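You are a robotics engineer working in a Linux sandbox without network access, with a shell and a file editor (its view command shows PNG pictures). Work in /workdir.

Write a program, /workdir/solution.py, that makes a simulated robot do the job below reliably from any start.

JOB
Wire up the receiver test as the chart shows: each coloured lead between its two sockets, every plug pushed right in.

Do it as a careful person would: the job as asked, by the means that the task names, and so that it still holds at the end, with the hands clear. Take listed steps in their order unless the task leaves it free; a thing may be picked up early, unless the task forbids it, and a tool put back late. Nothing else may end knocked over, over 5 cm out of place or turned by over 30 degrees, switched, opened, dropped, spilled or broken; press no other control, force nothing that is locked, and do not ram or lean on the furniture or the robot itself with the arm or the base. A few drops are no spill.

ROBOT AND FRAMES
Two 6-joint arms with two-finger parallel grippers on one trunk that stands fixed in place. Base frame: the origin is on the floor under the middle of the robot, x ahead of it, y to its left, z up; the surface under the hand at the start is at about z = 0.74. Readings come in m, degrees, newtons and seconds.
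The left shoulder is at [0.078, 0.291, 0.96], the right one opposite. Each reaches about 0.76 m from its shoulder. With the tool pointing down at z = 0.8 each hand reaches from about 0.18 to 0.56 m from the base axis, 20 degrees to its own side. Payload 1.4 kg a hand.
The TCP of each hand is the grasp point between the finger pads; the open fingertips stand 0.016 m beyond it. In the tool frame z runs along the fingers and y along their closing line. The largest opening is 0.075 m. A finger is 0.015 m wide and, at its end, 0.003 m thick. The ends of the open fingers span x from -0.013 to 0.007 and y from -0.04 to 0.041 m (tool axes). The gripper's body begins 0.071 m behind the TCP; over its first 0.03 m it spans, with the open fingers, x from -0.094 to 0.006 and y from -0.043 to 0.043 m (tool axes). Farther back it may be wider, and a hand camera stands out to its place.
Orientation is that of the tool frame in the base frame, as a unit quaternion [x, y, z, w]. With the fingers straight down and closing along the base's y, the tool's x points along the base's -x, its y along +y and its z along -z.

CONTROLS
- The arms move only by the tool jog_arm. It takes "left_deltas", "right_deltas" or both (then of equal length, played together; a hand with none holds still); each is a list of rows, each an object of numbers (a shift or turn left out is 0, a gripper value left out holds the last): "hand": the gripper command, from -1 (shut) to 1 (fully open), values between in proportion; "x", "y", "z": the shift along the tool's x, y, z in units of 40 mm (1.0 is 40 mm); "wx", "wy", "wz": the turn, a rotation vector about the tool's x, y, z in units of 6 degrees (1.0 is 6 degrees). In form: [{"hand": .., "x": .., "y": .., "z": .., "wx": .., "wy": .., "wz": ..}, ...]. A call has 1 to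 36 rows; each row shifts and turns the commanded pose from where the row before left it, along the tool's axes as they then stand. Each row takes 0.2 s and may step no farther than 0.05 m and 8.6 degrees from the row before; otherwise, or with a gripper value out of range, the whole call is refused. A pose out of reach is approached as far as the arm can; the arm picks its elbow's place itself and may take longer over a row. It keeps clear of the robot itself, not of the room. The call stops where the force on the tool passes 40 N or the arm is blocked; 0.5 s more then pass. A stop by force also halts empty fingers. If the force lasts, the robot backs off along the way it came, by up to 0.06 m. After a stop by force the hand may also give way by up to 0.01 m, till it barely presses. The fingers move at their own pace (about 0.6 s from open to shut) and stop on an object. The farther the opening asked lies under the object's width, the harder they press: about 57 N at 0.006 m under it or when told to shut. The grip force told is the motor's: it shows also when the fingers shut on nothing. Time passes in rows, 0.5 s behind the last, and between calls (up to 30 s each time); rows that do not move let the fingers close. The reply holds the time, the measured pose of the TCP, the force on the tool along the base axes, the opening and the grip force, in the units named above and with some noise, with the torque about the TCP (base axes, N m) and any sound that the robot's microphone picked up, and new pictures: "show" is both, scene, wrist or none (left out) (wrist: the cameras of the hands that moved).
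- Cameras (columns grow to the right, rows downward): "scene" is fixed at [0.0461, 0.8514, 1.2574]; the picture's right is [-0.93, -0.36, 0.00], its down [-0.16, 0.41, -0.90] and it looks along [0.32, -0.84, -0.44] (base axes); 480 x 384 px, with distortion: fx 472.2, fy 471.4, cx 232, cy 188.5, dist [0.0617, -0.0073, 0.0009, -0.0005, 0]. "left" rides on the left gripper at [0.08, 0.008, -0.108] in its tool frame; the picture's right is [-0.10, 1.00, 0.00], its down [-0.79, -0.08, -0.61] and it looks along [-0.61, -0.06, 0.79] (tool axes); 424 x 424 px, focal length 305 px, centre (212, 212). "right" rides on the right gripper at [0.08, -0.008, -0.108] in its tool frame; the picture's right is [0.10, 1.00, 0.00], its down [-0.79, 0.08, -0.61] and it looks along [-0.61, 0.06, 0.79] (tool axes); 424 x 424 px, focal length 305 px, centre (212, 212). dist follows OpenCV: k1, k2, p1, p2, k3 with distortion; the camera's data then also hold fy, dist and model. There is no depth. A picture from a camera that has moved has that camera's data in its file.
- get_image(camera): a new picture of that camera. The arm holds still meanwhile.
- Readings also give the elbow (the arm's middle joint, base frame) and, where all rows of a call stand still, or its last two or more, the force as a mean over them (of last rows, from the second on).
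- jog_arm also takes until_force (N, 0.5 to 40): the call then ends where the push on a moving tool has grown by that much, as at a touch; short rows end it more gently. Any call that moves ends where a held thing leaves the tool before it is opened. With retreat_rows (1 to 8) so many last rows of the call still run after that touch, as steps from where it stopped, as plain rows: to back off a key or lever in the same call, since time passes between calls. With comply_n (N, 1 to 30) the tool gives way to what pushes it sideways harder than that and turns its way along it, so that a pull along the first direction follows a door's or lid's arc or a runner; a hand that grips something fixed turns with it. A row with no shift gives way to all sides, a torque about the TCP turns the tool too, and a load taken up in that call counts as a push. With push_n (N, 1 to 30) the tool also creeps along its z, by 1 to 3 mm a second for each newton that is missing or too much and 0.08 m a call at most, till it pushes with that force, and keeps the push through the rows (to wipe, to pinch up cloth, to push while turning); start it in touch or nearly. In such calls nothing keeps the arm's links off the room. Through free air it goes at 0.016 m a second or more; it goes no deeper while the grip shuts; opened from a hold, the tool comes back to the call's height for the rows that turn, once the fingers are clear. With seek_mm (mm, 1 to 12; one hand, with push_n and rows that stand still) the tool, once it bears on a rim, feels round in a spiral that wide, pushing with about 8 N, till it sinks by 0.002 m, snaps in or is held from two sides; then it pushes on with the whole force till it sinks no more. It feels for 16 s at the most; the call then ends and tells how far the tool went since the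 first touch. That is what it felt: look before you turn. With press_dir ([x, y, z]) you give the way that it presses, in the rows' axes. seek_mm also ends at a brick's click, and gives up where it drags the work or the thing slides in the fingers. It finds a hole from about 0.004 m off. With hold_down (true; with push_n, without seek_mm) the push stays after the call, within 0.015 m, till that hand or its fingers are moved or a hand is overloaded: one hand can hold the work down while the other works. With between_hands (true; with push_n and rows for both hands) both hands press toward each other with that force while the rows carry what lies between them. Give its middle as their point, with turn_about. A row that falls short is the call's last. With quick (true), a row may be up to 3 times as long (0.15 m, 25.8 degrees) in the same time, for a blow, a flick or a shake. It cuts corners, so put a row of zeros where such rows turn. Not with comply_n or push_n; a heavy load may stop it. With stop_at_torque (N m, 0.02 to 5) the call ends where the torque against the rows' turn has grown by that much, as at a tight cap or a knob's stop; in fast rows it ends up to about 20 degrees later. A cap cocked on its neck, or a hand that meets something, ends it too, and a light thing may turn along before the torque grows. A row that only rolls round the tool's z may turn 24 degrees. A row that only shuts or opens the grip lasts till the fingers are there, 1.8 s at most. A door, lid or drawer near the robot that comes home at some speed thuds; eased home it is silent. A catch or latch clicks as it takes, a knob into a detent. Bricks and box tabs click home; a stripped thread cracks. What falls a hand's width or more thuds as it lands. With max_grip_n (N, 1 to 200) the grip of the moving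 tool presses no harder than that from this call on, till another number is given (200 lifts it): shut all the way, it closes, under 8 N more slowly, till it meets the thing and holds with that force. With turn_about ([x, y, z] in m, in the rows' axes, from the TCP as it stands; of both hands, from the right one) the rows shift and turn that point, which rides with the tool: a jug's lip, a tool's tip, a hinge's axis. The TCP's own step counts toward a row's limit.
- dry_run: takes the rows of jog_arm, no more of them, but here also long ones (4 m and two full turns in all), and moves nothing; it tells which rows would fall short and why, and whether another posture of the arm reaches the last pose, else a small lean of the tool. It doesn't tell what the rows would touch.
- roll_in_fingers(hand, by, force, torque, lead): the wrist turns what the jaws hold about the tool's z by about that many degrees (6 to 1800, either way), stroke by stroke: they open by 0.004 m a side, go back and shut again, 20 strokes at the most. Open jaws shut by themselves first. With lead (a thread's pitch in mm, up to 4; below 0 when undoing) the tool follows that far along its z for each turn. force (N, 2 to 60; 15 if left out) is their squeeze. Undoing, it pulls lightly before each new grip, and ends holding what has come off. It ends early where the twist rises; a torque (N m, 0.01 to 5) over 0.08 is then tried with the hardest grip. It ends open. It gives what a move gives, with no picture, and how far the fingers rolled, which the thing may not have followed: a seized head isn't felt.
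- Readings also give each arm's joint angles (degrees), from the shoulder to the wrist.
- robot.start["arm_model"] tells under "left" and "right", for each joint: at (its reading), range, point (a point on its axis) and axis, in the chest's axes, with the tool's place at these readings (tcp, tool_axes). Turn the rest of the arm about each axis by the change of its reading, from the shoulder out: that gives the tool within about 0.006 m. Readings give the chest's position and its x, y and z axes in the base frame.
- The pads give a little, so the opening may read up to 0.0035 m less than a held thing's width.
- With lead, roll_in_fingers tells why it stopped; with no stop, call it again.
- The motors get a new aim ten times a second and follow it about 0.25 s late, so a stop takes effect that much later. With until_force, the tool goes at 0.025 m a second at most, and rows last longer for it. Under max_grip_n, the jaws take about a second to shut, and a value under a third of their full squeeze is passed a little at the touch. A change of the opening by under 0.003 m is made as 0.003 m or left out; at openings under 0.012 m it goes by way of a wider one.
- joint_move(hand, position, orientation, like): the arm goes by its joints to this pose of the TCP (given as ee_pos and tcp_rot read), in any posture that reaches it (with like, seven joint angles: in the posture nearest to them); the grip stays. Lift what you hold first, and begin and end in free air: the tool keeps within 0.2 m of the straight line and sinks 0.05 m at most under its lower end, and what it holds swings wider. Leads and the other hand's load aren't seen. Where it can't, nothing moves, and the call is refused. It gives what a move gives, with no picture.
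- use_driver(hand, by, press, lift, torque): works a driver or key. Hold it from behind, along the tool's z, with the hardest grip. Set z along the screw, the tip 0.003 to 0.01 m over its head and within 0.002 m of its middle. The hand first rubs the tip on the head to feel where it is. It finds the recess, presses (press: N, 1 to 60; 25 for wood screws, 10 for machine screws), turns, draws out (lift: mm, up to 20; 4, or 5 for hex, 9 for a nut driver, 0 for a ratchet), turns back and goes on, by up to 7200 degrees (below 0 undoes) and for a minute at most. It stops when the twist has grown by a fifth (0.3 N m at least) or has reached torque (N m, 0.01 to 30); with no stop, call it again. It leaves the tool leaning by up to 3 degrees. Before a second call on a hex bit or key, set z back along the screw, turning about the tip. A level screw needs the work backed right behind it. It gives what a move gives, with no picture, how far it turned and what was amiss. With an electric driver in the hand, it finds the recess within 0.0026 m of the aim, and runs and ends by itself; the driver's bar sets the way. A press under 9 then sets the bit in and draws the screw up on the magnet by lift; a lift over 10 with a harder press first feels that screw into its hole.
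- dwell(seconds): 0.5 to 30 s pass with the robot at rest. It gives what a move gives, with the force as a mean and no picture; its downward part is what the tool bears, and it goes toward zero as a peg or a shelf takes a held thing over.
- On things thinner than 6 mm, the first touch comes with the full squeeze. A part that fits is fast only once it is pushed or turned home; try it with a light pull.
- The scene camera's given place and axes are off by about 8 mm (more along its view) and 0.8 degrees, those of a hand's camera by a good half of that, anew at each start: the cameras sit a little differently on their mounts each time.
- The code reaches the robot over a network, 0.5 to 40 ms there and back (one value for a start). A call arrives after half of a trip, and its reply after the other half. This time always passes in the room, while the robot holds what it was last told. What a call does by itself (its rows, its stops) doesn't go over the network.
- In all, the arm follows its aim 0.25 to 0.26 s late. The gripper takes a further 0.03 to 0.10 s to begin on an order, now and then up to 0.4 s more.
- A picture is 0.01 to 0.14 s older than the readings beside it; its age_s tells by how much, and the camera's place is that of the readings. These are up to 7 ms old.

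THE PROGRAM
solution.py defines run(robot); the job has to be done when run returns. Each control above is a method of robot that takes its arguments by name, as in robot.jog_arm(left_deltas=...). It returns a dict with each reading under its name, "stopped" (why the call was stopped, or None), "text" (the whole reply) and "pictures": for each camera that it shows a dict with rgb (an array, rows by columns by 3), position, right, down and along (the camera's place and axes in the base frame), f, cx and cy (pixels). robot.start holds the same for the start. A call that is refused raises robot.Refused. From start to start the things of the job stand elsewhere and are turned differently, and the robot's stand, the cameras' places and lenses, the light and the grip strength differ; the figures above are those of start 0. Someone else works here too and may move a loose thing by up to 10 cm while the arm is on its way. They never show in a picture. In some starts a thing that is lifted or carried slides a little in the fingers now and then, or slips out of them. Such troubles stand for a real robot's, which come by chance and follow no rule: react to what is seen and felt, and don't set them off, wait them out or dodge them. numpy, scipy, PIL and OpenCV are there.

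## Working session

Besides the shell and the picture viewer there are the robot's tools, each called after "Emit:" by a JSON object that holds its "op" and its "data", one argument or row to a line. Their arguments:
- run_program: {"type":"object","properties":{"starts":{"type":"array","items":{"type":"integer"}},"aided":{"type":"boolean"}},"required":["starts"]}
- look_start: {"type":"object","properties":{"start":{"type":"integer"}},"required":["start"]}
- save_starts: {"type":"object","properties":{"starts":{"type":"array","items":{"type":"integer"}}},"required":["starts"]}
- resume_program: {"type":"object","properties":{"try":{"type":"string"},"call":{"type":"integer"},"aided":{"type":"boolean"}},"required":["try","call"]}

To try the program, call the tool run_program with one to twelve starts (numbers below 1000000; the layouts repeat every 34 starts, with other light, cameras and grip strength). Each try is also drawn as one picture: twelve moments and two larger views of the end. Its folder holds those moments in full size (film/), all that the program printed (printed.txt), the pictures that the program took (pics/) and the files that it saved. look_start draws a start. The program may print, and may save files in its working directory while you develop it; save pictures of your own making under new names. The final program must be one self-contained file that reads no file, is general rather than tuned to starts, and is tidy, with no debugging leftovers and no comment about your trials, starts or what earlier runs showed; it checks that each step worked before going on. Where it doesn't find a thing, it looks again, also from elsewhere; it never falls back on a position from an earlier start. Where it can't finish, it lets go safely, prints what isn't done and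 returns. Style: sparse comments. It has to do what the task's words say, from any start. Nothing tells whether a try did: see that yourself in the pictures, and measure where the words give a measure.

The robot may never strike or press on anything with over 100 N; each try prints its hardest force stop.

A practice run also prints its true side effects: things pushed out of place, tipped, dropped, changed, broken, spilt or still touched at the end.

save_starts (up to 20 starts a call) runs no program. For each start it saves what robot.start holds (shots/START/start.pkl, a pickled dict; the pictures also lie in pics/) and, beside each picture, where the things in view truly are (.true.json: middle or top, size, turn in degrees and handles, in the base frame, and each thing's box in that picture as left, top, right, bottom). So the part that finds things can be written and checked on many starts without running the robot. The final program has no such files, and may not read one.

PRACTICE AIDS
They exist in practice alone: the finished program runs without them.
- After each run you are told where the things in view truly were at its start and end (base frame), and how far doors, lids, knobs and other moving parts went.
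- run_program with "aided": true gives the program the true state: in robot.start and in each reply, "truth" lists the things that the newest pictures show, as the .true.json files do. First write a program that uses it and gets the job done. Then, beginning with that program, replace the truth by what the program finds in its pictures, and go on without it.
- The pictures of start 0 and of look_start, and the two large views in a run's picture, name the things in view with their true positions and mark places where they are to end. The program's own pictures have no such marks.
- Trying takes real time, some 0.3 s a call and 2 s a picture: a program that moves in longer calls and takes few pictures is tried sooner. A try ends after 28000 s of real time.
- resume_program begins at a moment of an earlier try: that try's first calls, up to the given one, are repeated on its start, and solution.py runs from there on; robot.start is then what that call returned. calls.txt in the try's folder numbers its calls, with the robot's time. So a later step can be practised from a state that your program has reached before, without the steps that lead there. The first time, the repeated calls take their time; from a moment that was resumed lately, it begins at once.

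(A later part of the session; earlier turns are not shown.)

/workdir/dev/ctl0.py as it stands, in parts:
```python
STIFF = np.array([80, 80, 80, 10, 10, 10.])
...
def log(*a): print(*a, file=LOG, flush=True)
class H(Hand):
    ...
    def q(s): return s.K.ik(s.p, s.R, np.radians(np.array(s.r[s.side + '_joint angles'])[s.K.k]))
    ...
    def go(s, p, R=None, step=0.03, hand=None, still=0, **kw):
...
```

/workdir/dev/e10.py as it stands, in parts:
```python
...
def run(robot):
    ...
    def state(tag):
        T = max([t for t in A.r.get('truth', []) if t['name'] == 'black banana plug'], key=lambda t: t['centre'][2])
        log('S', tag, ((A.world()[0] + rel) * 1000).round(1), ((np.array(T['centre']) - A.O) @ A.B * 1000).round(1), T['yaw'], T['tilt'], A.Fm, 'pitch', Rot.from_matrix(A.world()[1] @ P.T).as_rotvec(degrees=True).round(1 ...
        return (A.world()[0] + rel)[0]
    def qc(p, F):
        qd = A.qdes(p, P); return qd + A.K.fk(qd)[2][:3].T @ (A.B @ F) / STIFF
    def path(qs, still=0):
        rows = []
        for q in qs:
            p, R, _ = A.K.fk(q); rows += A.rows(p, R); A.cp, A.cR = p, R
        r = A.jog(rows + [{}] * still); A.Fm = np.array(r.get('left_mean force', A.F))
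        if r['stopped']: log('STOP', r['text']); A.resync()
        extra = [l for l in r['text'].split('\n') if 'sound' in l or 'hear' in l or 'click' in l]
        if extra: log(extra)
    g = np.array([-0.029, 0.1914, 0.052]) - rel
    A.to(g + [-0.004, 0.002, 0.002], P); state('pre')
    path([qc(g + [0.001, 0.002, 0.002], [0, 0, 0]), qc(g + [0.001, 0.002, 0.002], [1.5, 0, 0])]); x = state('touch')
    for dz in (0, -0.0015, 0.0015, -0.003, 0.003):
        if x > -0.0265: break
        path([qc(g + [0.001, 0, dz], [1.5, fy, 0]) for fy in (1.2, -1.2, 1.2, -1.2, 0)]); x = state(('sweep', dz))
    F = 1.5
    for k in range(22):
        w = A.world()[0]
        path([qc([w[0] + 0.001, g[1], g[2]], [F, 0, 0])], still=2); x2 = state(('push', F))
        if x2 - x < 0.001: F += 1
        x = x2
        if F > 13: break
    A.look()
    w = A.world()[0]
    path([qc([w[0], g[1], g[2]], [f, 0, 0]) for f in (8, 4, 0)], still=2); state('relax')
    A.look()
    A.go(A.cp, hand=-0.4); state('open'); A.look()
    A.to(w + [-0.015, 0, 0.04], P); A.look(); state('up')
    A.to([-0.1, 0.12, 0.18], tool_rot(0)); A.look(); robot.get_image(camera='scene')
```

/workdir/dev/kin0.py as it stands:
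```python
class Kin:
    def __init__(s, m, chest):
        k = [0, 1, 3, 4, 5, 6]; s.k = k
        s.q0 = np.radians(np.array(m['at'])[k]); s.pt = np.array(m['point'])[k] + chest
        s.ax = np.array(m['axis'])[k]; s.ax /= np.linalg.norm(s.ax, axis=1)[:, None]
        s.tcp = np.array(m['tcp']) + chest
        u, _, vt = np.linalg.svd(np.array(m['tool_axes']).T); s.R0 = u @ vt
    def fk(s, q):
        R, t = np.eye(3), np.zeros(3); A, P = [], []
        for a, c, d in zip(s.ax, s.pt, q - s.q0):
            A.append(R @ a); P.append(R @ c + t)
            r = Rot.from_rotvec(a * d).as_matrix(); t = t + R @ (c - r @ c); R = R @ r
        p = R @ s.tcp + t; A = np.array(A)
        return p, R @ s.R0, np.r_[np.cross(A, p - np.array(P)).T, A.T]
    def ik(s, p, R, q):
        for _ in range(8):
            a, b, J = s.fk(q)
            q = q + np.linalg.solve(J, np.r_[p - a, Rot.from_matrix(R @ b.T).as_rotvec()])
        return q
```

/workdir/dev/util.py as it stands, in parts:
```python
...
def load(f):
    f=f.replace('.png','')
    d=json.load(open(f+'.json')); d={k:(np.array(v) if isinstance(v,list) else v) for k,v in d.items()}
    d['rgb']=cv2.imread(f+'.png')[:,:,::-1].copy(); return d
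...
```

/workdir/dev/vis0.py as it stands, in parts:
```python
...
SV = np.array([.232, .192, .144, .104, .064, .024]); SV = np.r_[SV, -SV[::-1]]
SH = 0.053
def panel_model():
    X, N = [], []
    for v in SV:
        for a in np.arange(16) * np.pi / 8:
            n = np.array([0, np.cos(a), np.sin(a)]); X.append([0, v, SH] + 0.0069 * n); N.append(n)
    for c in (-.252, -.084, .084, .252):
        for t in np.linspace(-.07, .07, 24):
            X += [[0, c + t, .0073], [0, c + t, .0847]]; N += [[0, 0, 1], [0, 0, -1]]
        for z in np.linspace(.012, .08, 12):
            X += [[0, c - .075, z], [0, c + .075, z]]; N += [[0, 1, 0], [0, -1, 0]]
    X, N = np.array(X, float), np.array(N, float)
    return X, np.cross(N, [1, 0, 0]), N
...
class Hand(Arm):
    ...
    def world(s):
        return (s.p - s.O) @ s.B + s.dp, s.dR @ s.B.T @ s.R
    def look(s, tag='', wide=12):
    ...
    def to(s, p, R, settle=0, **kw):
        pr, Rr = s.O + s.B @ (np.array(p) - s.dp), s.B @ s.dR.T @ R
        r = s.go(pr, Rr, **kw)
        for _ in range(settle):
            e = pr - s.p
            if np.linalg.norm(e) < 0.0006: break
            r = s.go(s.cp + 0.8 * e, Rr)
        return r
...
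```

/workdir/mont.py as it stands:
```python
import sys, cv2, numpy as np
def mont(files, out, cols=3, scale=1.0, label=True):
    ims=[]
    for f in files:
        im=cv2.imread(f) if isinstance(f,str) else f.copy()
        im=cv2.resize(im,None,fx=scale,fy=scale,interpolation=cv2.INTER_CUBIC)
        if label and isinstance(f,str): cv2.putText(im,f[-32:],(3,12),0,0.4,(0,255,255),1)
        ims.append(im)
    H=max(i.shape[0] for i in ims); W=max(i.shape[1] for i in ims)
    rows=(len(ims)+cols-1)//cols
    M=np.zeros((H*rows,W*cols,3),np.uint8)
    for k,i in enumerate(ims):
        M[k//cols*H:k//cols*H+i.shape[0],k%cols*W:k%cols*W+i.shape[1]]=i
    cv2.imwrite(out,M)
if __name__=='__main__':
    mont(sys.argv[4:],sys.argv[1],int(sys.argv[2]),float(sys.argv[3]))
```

View /workdir/v/a.png

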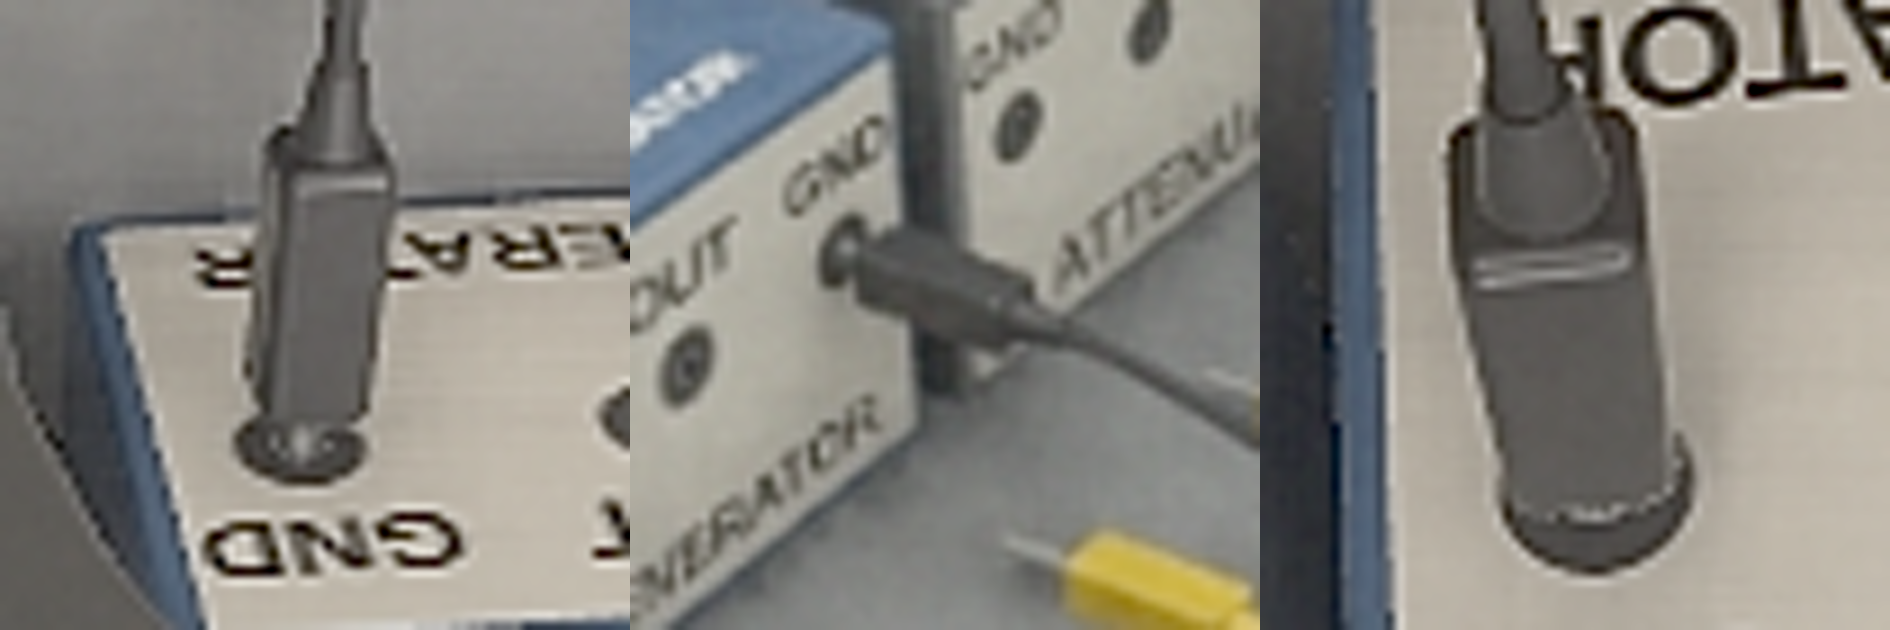

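```bash
cd /workdir; cat dev/e4.py; for r in 007 008 009; do echo == $r; ls runs/${r}_start0 | head -20 | tr '\n' ' '; tail -25 runs/${r}_start0/printed.txt | cut -c1-220; done
```

```text
def run(robot):
    log = []; rng = np.random.default_rng(0)
    L, Rr = Arm(robot, 'left'), Arm(robot, 'right')
    Rr.go([0.28, -0.3, 1.0])
    for A, y in ((L, 0.15), (Rr, -0.15)):
        K = Kin(robot.start['arm_model'][A.side], np.array(robot.start['chest position']))
        def rec(tag):
            q = np.radians(np.array(A.r[A.side + '_joint angles'])[K.k])
            log.append(dict(side=A.side, tag=tag, cp=A.cp, cR=A.cR, p=A.p, R=A.R, q=q, qm=K.ik(A.p, A.R, q), qc=K.ik(A.cp, A.cR, q), J=K.fk(q)[2], fk=K.fk(q)[0],
                F=A.r.get(A.side + '_mean force', A.F), T=A.r[A.side + '_torque'], stop=A.r['stopped']))
        A.go([0.32, y, 0.88], tool_rot(35), hand=-0.9); rec('a')
        q0 = log[-1]['qc']
        for k in range(24):
            q = q0 + np.radians(rng.normal(size=6) * [.4, .4, .4, 1.2, 1.2, 1.2]) * (3 if k < 8 else 1)
            A.go(*K.fk(q)[:2]); rec('free')
        if robot.start['left_ee_pos'][1] == 0.1603:
            A.go([0.355, y, 0.81], tool_rot(50)); A.go([0.37, y, 0.80]); rec('a')
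            p, R = A.cp.copy(), A.cR
            q0 = log[-1]['qc']; J = log[-1]['J']
            for F in (2, 4, 6, 8, 10, 12, 15, 18, 12, 6, 0):
                q = q0 + J.T @ [F, 0, 0, 0, 0, 0] / np.array([80, 80, 80, 10, 10, 10])
                A.go(*K.fk(q)[:2], still=2); rec('push')
            A.go([0.33, y, 0.85], tool_rot(35))
        A.go([0.28, y * 2, 1.0], tool_rot(0))
    pickle.dump(log, open('log.pkl', 'wb'))
== 007
calls.txt film film.png left_000.pkl left_001.pkl left_002.pkl left_003.pkl left_004.pkl left_005.pkl left_006.pkl left_007.pkl left_008.pkl left_009.pkl left_010.pkl left_011.pkl left_012.pkl left_013.pkl left_014.pkl log.txt pics 
numpy/_core/fromnumeric.py:3860: RuntimeWarning: Mean of empty slice.
  return _methods._mean(a, axis=axis, dtype=dtype,
numpy/_core/_methods.py:144: RuntimeWarning: invalid value encountered in scalar divide
  ret = ret.dtype.type(ret / rcount)
== 008
calls.txt film film.png log.txt pics printed.txt solution.py right t 3.3 cmd [ 0.3  -0.45  1.  ] err [-1.5  0.  -0.2] rot [-0.3 -0.2  0.1] F [-1.8  0.1 -1.1] gap 0.075 None real 2.7
left t 5.0 cmd [0.33 0.11 0.87] err [ 2.2 -0.6  4. ] rot [-0.4 -0.1 -0.1] F [ 0.8 -0.2  0.8] gap 0.075 None real 1.2
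left t 6.2 cmd [0.31 0.11 0.79] err [ 6.4 -1.4 25.5] rot [-0.3  0.1 -0.2] F [0.5 0.8 0.4] gap 0.075 None real 0.6
left t 7.3 cmd [0.31 0.11 0.87] err [ 3.1  1.7 17.5] rot [ 0.3  1.  -0.2] F [-0.3 -0.1 -1.1] gap 0.075 None real 0.7
== 009
calls.txt film film.png log.txt pics printed.txt solution.py right t 3.5 cmd [ 0.3 -0.5  1. ] err [-2.2  0.5  0.5] rot [-0.3 -0.1  0.1] F [-1.8  0.3 -1.1] gap 0.075 None real 1.9
left t 5.3 cmd [0.42 0.15 0.9 ] err [-0.5 -2.9  4.6] rot [-0.7  0.  -0.1] F [ 0.1 -0.5  0.5] gap 0.075 None real 0.8
```

```bash
cd /workdir; python3 - <<'E'
import pickle, numpy as np
from scipy.spatial.transform import Rotation as Rot
np.set_printoptions(precision=1, suppress=True, linewidth=170)
L=pickle.load(open('runs/006_start0/log.pkl','rb'))
for l in L:
    if l['tag']=='push': print(l['side'], (l['cp']-l['p'])*1000, round(np.linalg.norm(l['cp']-l['p'])*1000), np.degrees(l['qc']-l['qm']), np.array(l['F']), l['stop'])
E
```

```text
left [3.6 0.8 1.5] 4 [-0.4  0.2 -0.2 -0.7  0.1 -0.3] [-0.3  0.2  0.2] None
left [11.2 -1.6  8.8] 14 [-0.4  0.  -0.6 -2.3  0.9 -0.2] [-3.3 -0.3  0.6] None
left [19.7 -4.1 17.3] 26 [-0.7 -0.2 -1.  -4.1  1.4 -0.3] [-5.   0.3  0.4] None
left [27.9 -5.9 26.1] 39 [-0.8 -0.4 -1.5 -5.9  2.1 -0.3] [-6.9  0.2  0.2] None
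left [35.8 -7.7 35.1] 51 [-1.1 -0.6 -1.9 -7.7  2.6 -0.4] [-8.9  0.4 -0.1] None
left [42.9 -8.8 43.9] 62 [-1.2 -0.7 -2.5 -8.9  3.3 -0.4] [-10.8   0.3  -0.4] None
left [ 53.5 -10.6  58.3] 80 [ -1.5  -1.   -3.  -11.9   4.2  -0.5] [-14.5   0.3   0.2] None
left [ 63.6 -11.9  73.4] 98 [ -1.8  -1.3  -3.7 -14.5   5.2  -0.4] [-15.8   0.2   0.5] None
left [42.7 -9.3 43.8] 62 [-1.3 -0.8 -2.3 -9.2  3.  -0.3] [-9.7 -0.1  0.6] None
left [18.9 -4.3 16.9] 26 [-0.6 -0.2 -1.  -4.   1.3 -0.2] [-4.4 -0.1  0.1] None
left [-2.1  1.9 -3.1] 4 [-0.1  0.3  0.1  0.3 -0.2 -0.1] [ 0.3 -0.1  0.7] None
right [6.4 3.2 3.9] 8 [-0.1  0.3 -0.7 -0.9  0.1 -0.2] [-1.6 -0.9  0.1] None
right [15.1  6.2 12.1] 20 [-0.3  0.1 -1.2 -2.5  0.7 -0.1] [-3.7 -0.6  0.4] None
right [23.3  9.  20.6] 32 [-0.3 -0.1 -1.8 -4.   1.5  0.1] [-5.3 -0.3  0.2] None
right [31.4 11.3 29.3] 44 [-0.5 -0.3 -2.2 -5.8  2.1  0.2] [-6.7 -0.3  0. ] None
right [39.3 13.4 38.2] 56 [-0.7 -0.4 -2.7 -7.8  2.6 -0.1] [-8.4 -0.6  0.6] None
right [46.  14.5 47. ] 67 [-0.9 -0.7 -3.1 -9.3  3.  -0.2] [-10.7  -0.7   0.2] None
right [56.8 16.7 61.1] 85 [ -1.1  -0.8  -3.8 -12.    4.1  -0.1] [-13.4  -0.6   0.3] None
right [66.5 18.1 76. ] 103 [ -1.4  -1.1  -4.5 -14.5   5.   -0. ] [-15.9  -0.6  -0.1] None
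right [45.8 14.2 46.8] 67 [-0.8 -0.6 -3.1 -9.2  3.3 -0.2] [-10.2  -0.6   0.6] None
right [22.5  7.3 20. ] 31 [-0.5 -0.2 -1.5 -4.1  1.3 -0.4] [-4.6 -0.5  0.6] None
right [-0.3 -0.5 -1.6] 2 [-0.1  0.3 -0.1  0.1 -0.2 -0.5] [-0.1  0.2  0.5] None
```

```bash
cd /workdir/dev
python3 - <<'E'
s=open('e10.py').read()
a=s.index("    F = 1.5\n"); b=s.index("    A.go(A.cp, hand=-0.4)")
s=s[:a]+'''    for top in (6, 10, 12, 14, 16, 18, 20, 24):
        x0 = A.world()[0][0] + rel[0]
        up = list(np.arange(4, top, 4)) + [top]
        xs = [max(x0, min(-0.013, -0.028 + (f - 2) / 750)) for f in up]
        seq = list(zip(xs, up)) + [(xs[-1], top)] * 2 + [(xs[-1], f) for f in up[-2::-1]] + [(xs[-1], 1)]
        path([qc([x - rel[0], g[1], g[2]], [f, 0, 0]) for x, f in seq], still=2); state(('ramp', top))
    A.look(); w = A.world()[0]
'''+s[b:]
open('e11.py','w').write(s)
E
sed -i 's/^SH = 0.053/SH = 0.052/; s/c + t, .0073/c + t, .0063/; s/c + t, .0847/c + t, .0837/' vis0.py
cat base.py vis0.py kin0.py am0.py ctl0.py e5.py e11.py > ../solution.py
```

```text
(no output)
```

Emit:
{"op": "resume_program", "data": {
  "try": "runs/010_start8",
  "call": 29,
  "aided": true
}}

```text
start 8: the program ran to its end; ended at 69 s after 24 calls; force stops 0; side effects: none; picture: runs/014_start8/film.png
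truly, at the start (base frame, m): red test lead middle [0.344, 0.35, 0.753]; red banana plug middle [0.431, 0.381, 0.756], turned -89.0 degrees; red banana plug middle [0.432, 0.323, 0.756], turned -89.0 degrees; black test lead middle [0.348, 0.13, 0.753]; black banana plug middle [0.435, 0.161, 0.756], turned -89.0 degrees; black banana plug middle [0.436, 0.103, 0.756], turned -89.0 degrees; yellow test lead middle [0.346, 0.24, 0.753]; yellow banana plug middle [0.433, 0.271, 0.756], turned -89.0 degrees; yellow banana plug middle [0.434, 0.213, 0.756], turned -89.0 degrees; green test lead middle [0.351, -0.089, 0.753]; green banana plug middle [0.438, -0.059, 0.756], turned -89.0 degrees; green banana plug middle [0.439, -0.117, 0.756], turned -89.0 degrees; blue test lead middle [0.349, 0.02, 0.753]; blue banana plug middle [0.436, 0.051, 0.756], turned -89.0 degrees; blue banana plug middle [0.437, -0.007, 0.756], turned -89.0 degrees; white test lead middle [0.353, -0.199, 0.753]
truly, at the end (base frame, m): red test lead middle [0.344, 0.35, 0.753]; red banana plug middle [0.431, 0.381, 0.756], turned -89.0 degrees; red banana plug middle [0.432, 0.323, 0.756], turned -89.0 degrees; black test lead middle [0.39, 0.219, 0.769]; black banana plug middle [0.483, 0.269, 0.802], turned -89.0 degrees; black banana plug middle [0.44, 0.112, 0.756], turned -139.0 degrees; yellow test lead middle [0.346, 0.24, 0.753]; yellow banana plug middle [0.433, 0.271, 0.756], turned -89.0 degrees; yellow banana plug middle [0.434, 0.213, 0.756], turned -89.0 degrees; green test lead middle [0.351, -0.089, 0.753]; green banana plug middle [0.438, -0.059, 0.756], turned -89.0 degrees; green banana plug middle [0.439, -0.117, 0.756], turned -89.0 degrees; blue test lead middle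 [0.35, 0.02, 0.753]; blue banana plug middle [0.437, 0.051, 0.756], turned -89.0 degrees; blue banana plug middle [0.438, -0.007, 0.756], turned -89.0 degrees; white test lead middle [0.353, -0.199, 0.753]
```

```bash
cd /workdir; cat runs/014_start8/log.txt | cut -c1-200
```

```text
look 0  135 tcp [-0.0591  0.1913  0.0638] dp [ 1.8454 -1.0621 -6.8911] dR [-3.19  4.49  0.97]
rel [ 20.3614   1.3055 -11.8089]
to [-53.3614 192.0945  65.8089] [[0.1, -0.0, -1.1]] [-0.5  0.1  0. ]
S pre [-33.1 193.4  55.1] [-32.8 192.5  56. ] -89.0 90 [-0.5  0.1  0. ] pitch [-0.  -0.2  0.2]
S touch [-29.5 193.4  56. ] [-29.8 192.5  56. ] -89.0 90 [-3.1  0.7  0.2] pitch [-0.  -0.2  0.3]
S ('sweep', 0) [-29.6 192.3  53.2] [-29.8 192.5  53. ] -89.0 90 [-2.3 -0.2 -0.5] pitch [-0.1 -0.2  0.4]
S ('sweep', -0.0015) [-29.2 191.8  52.7] [-28.8 192.5  53. ] -89.0 90 [-1.7 -0.2  0.6] pitch [-0.  -0.2  0.3]
S ('sweep', 0.0015) [-28.9 191.5  52.8] [-28.8 192.5  53. ] -89.0 90 [-1.7  0.9 -0.2] pitch [ 0.1 -0.2  0.3]
S ('sweep', -0.003) [-27.7 191.1  51.8] [-27.8 191.4  52. ] -89.0 91 [-0.9 -0.7 -0.6] pitch [ 0.1 -0.5  0.3]
S ('sweep', 0.003) [-27.8 191.9  52.5] [-27.8 191.4  52. ] -89.0 90 [-0.9  0.  -0.6] pitch [ 0.  -0.2  0.5]
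S ('ramp', 6) [-25.1 191.   51.5] [-24.8 191.4  52. ] -89.0 90 [-1.44  0.35 -0.05] pitch [ 0.2 -0.2  0.3]
S ('ramp', 10) [-18.7 191.1  51.8] [-18.8 191.3  52. ] -89.0 90 [ 1.11 -0.36 -2.64] pitch [ 0.3 -0.4  0.5]
S ('ramp', 12) [-16.3 191.7  51.5] [-16.8 191.3  52. ] -89.0 90 [-3.61 -0.36  2.14] pitch [ 0.2 -0.2  0.3]
S ('ramp', 14) [-16.  191.6  52. ] [-16.8 191.3  52. ] -89.0 90 [-0.11 -0.69 -1.21] pitch [0.1 0.  0.2]
S ('ramp', 16) [-15.6 191.6  51.5] [-15.8 191.2  52. ] -89.0 90 [-3.89  0.05  1.64] pitch [0.1 0.2 0.2]
['heard: snap']
S ('ramp', 18) [-11.8 190.7  51.6] [-11.8 191.2  52. ] -89.0 90 [-1.89 -0.28  1.98] pitch [-0.1 -0.7  0.4]
S ('ramp', 20) [-11.8 190.6  51.8] [-11.8 191.2  52. ] -89.0 90 [-0.13 -0.26 -1.21] pitch [-0.1 -0.6  0.4]
S ('ramp', 24) [-11.4 191.2  51.8] [-11.8 191.2  52. ] -89.0 90 [-1.49 -0.01  0.96] pitch [-0.1 -0.6  0.5]
look 1  103 tcp [-0.0335  0.1895  0.0626] dp [ 0.1411 -1.4017 -7.8801] dR [-3.16  4.02  0.93]
S open [-10.1 189.8  52.9] [-11.8 191.2  52. ] -89.0 91 [-0.62  0.32 -0.02] pitch [-0.1 -1.7  0.5]
look 2  98 tcp [-0.0301  0.1893  0.0647] dp [ 0.4903 -0.5685 -7.9472] dR [-3.21  4.    1.04]
to [-48.4713 189.5277 102.6199] [[0.6, 1.2, 0.5]] [ 0.7  0.4 -0.6]
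look 3  140 tcp [-0.0488  0.1891  0.1023] dp [ 0.7633  0.2515 -7.7636] dR [-3.14  3.75  1.17]
S up [-28.4 190.4  90.5] [-11.8 191.2  52. ] -89.0 91 [ 0.7  0.4 -0.6] pitch [ 0.1 -0.5  0. ]
to [-100.  120.  180.] [[1.3, 0.1, -1.8]] [0.5 0.  0.4]
look 4  243 tcp [-0.1025  0.1217  0.1888] dp [-0.4671  2.0742 -0.7918] dR [-2.33  3.56  3.11]
```

```bash
cd /workdir
python3 mont.py v/a.png 6 0.8 $(for s in 1 3 5 7 9 12 14 18 21 25 30 33; do echo shots/$s/pics/000_left.png shots/$s/pics/000_right.png; done); python3 - <<'E'
import json, numpy as np
for s in range(34):
    T=json.load(open(f'/workdir/shots/{s}/pics/000_scene.true.json'))['things']
    for c in ('left','right'): T+=json.load(open(f'/workdir/shots/{s}/pics/000_{c}.true.json'))['things']
    print(s, sorted({t['centre'][2] for t in T if 'plug' in t['name']}), json.load(open(f'/workdir/shots/{s}/pics/000_left.json')).get('f'), end=' | ')
print(); print(T[1]); print(json.load(open(f'/workdir/shots/{s}/pics/000_left.json')))
E
```

```text
0 [0.756] 305.0 | 1 [0.756] 305.0 | 2 [0.756] 305.0 | 3 [0.756] 305.0 | 4 [0.756] 305.0 | 5 [0.756] 305.0 | 6 [0.756] 305.0 | 7 [0.756] 305.0 | 8 [0.756] 305.0 | 9 [0.756] 305.0 | 10 [0.756] 305.0 | 11 [0.756] 305.0 | 12 [0.756] 305.0 | 13 [0.756] 305.0 | 14 [0.756] 305.0 | 15 [0.756] 305.0 | 16 [0.756] 305.0 | 17 [0.756] 305.0 | 18 [0.756] 305.0 | 19 [0.756] 305.0 | 20 [0.756] 305.0 | 21 [0.756] 305.0 | 22 [0.756] 305.0 | 23 [0.756] 305.0 | 24 [0.756] 305.0 | 25 [0.756] 305.0 | 26 [0.756] 305.0 | 27 [0.756] 305.0 | 28 [0.756] 305.0 | 29 [0.756] 305.0 | 30 [0.756] 305.0 | 31 [0.756] 305.0 | 32 [0.756] 305.0 | 33 [0.756] 305.0 | 
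{'name': 'red banana plug', 'centre': [0.426, 0.382, 0.756], 'size': [0.012, 0.012, 0.058], 'yaw': -89.0, 'tilt': 90, 'foot_top_z': [0.75, 0.762], 'box': [145, 318, 184, 333]}
{'position': [0.2449, 0.2301, 1.1129], 'right': [0.0972, 0.9953, 0.0049], 'down': [0.7864, -0.0798, 0.6125], 'along': [0.61, -0.0557, -0.7905], 'f': 305.0, 'cx': 212.0, 'cy': 212.0, 'age_s': 0.026}
```

View /workdir/v/a.png

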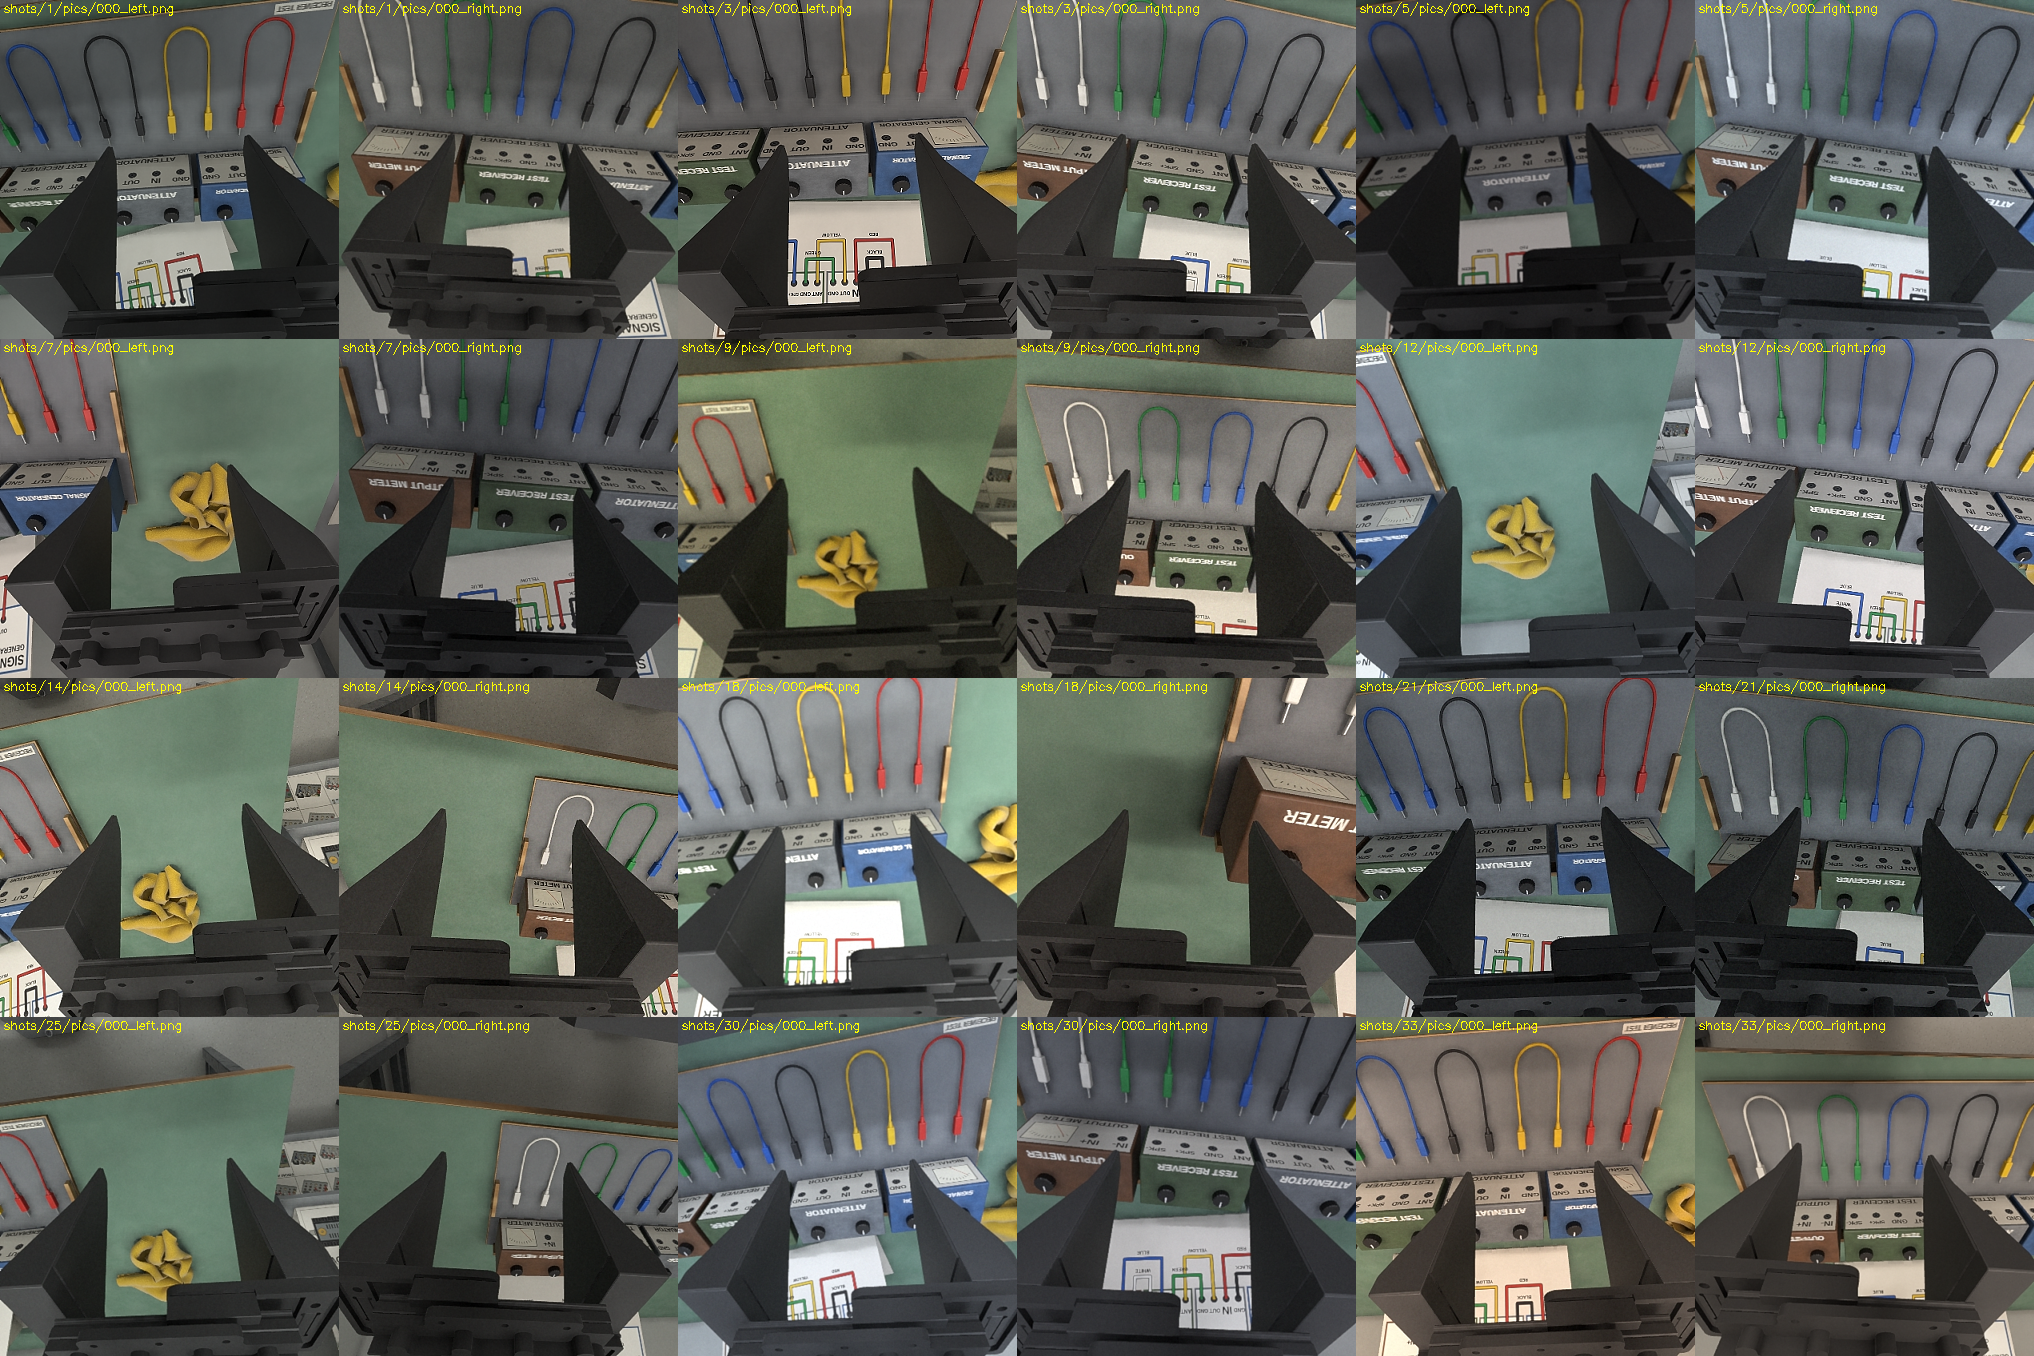

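```bash
cd /workdir; python3 - <<'E'
import cv2, numpy as np
from mont import mont
g=lambda i:(255*(i/255.)**0.5).astype(np.uint8)
a=cv2.imread('shots/9/pics/000_left.png'); b=cv2.imread('shots/25/pics/000_right.png'); c=cv2.imread('runs/010_start8/pics/009_left.png')
mont([g(a[140:330,40:380]),g(b[140:330,40:380]),g(c[140:330,40:380])],'v/a.png',1,4)
E
```

```text
(no output)
```

View /workdir/v/a.png

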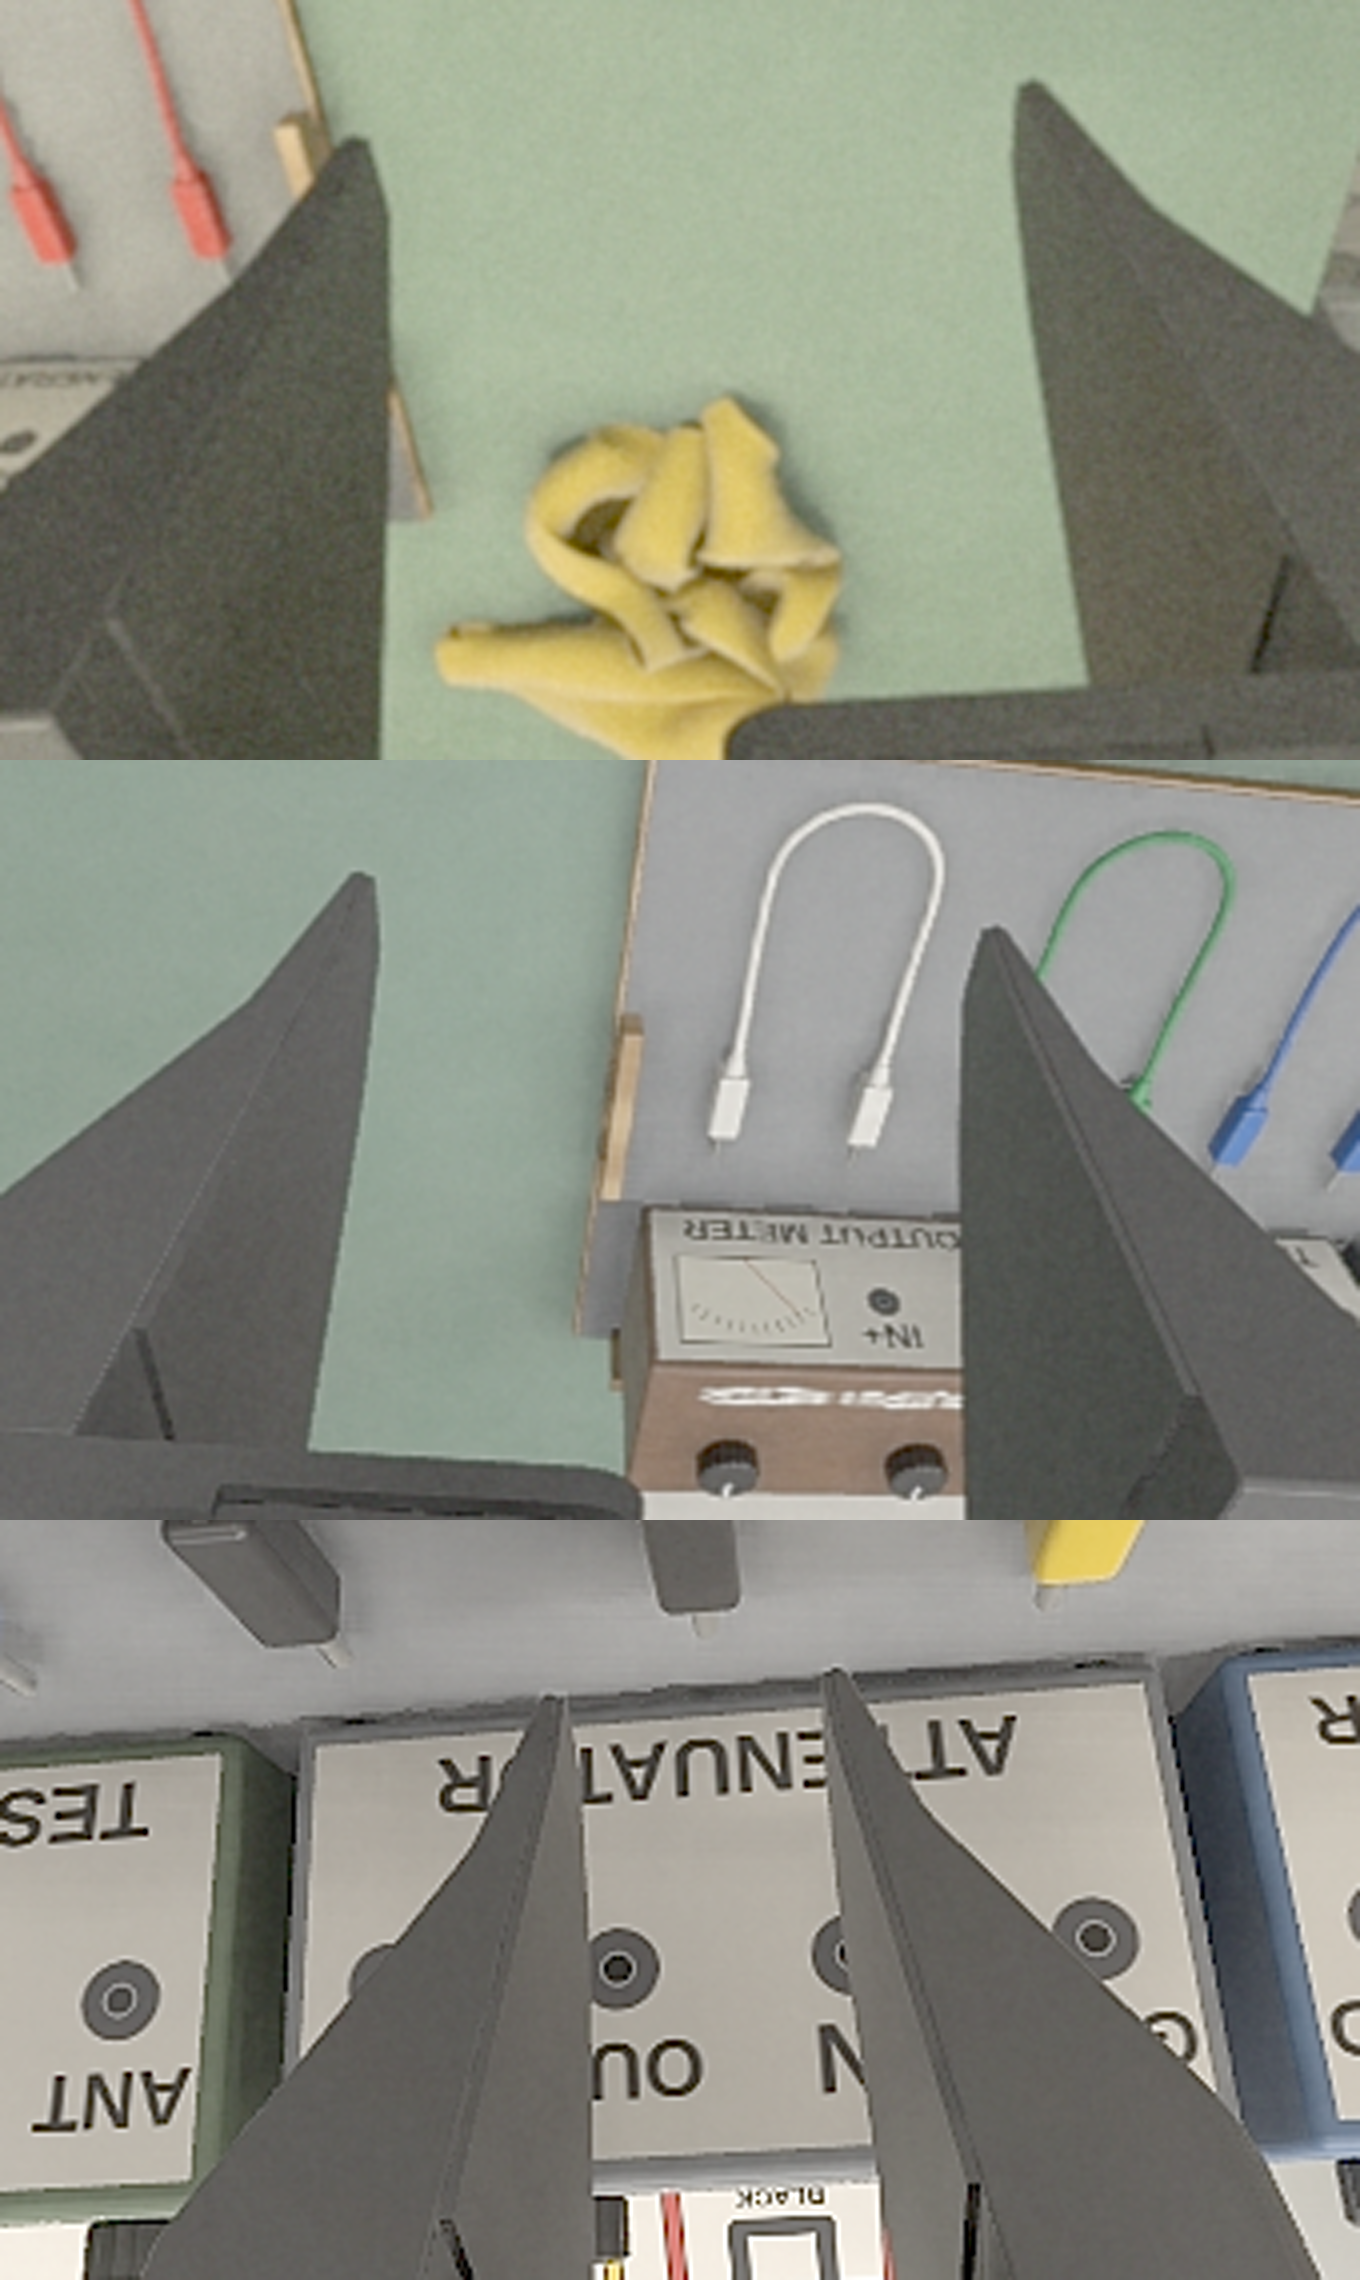

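```bash
cd /workdir/dev; python3 - <<'E'
s=open('e10.py').read()
a=s.index("    g = np.array([-0.029, 0.1914")
s=s[:a]+'''    g = np.array([-0.029, 0.1914, 0.052]) - rel
    log('C', A.K.fk(A.q())[2][:3] / STIFF @ A.K.fk(A.q())[2][:3].T * 1000)
    rng = np.random.default_rng(2)
    for k in range(36):
        fx, a0, a1, n, per = [(2.0, 2.6, 0.8, 15, 5), (3.0, 3.5, 1.2, 15, 5), (2.0, 3.2, 1.0, 20, 5)][k % 3]
        if k % 3 == 0:
            t = rng.uniform(0, 6.28); off = np.r_[0, np.cos(t), np.sin(t)] * [0.001, 0.002, 0.003, 0.004][k // 3 % 4]
        h = g + off
        A.to(h - [0.004, 0, 0], P); state('pre')
        qs = [qc(h, [fx / 2, 0, 0])] + [qc(h, [fx, a * np.cos(i * 6.283 / per), a * np.sin(i * 6.283 / per)]) for i, a in enumerate(np.linspace(a0, a1, n))] + [qc(h, [fx, 0, 0])]
        path(qs); x1 = state('stir')
        path([qc(h + [0.003, 0, 0], [6, 0, 0])] * 2); x = state('test')
        log('RES', k % 3, off * 1000, round(x1 * 1000, 1), round(x * 1000, 1))
        path([qc(h, [0, 0, 0])] + ([qc(h, [-3, 0, 0])] if x > -0.026 else []) + [qc(h - [0.012, 0, 0], [0, 0, 0])])
'''
open('e12.py','w').write(s)
E
cat base.py vis0.py kin0.py am0.py ctl0.py e5.py e12.py > ../solution.py
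```

```text
(no output)
```

Emit:
{"op": "resume_program", "data": {
  "try": "runs/010_start8",
  "call": 29,
  "aided": true
}}

```text
start 8: the program ran to its end; ended at 285 s after 145 calls; force stops 0; side effects: wire black lead a is still touched; picture: runs/015_start8/film.png
truly, at the start (base frame, m): red test lead middle [0.344, 0.35, 0.753]; red banana plug middle [0.431, 0.381, 0.756], turned -89.0 degrees; red banana plug middle [0.432, 0.323, 0.756], turned -89.0 degrees; black test lead middle [0.348, 0.13, 0.753]; black banana plug middle [0.435, 0.161, 0.756], turned -89.0 degrees; black banana plug middle [0.436, 0.103, 0.756], turned -89.0 degrees; yellow test lead middle [0.346, 0.24, 0.753]; yellow banana plug middle [0.433, 0.271, 0.756], turned -89.0 degrees; yellow banana plug middle [0.434, 0.213, 0.756], turned -89.0 degrees; green test lead middle [0.351, -0.089, 0.753]; green banana plug middle [0.438, -0.059, 0.756], turned -89.0 degrees; green banana plug middle [0.439, -0.117, 0.756], turned -89.0 degrees; blue test lead middle [0.349, 0.02, 0.753]; blue banana plug middle [0.436, 0.051, 0.756], turned -89.0 degrees; blue banana plug middle [0.437, -0.007, 0.756], turned -89.0 degrees; white test lead middle [0.353, -0.199, 0.753]
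truly, at the end (base frame, m): red test lead middle [0.344, 0.35, 0.753]; red banana plug middle [0.431, 0.381, 0.756], turned -89.0 degrees; red banana plug middle [0.432, 0.323, 0.756], turned -89.0 degrees; black test lead middle [0.372, 0.218, 0.77]; black banana plug middle [0.453, 0.272, 0.803], turned -89.0 degrees; black banana plug middle [0.438, 0.118, 0.757], turned -136.0 degrees; yellow test lead middle [0.346, 0.24, 0.753]; yellow banana plug middle [0.433, 0.271, 0.756], turned -89.0 degrees; yellow banana plug middle [0.434, 0.213, 0.756], turned -89.0 degrees; green test lead middle [0.351, -0.089, 0.753]; green banana plug middle [0.438, -0.059, 0.756], turned -89.0 degrees; green banana plug middle [0.439, -0.117, 0.756], turned -89.0 degrees; blue test lead middle [0.349, 0.02, 0.753]; blue banana plug middle [0.436, 0.051, 0.756], turned -89.0 degrees; blue banana plug middle [0.437, -0.007, 0.756], turned -89.0 degrees; white test lead middle [0.353, -0.199, 0.753]
```

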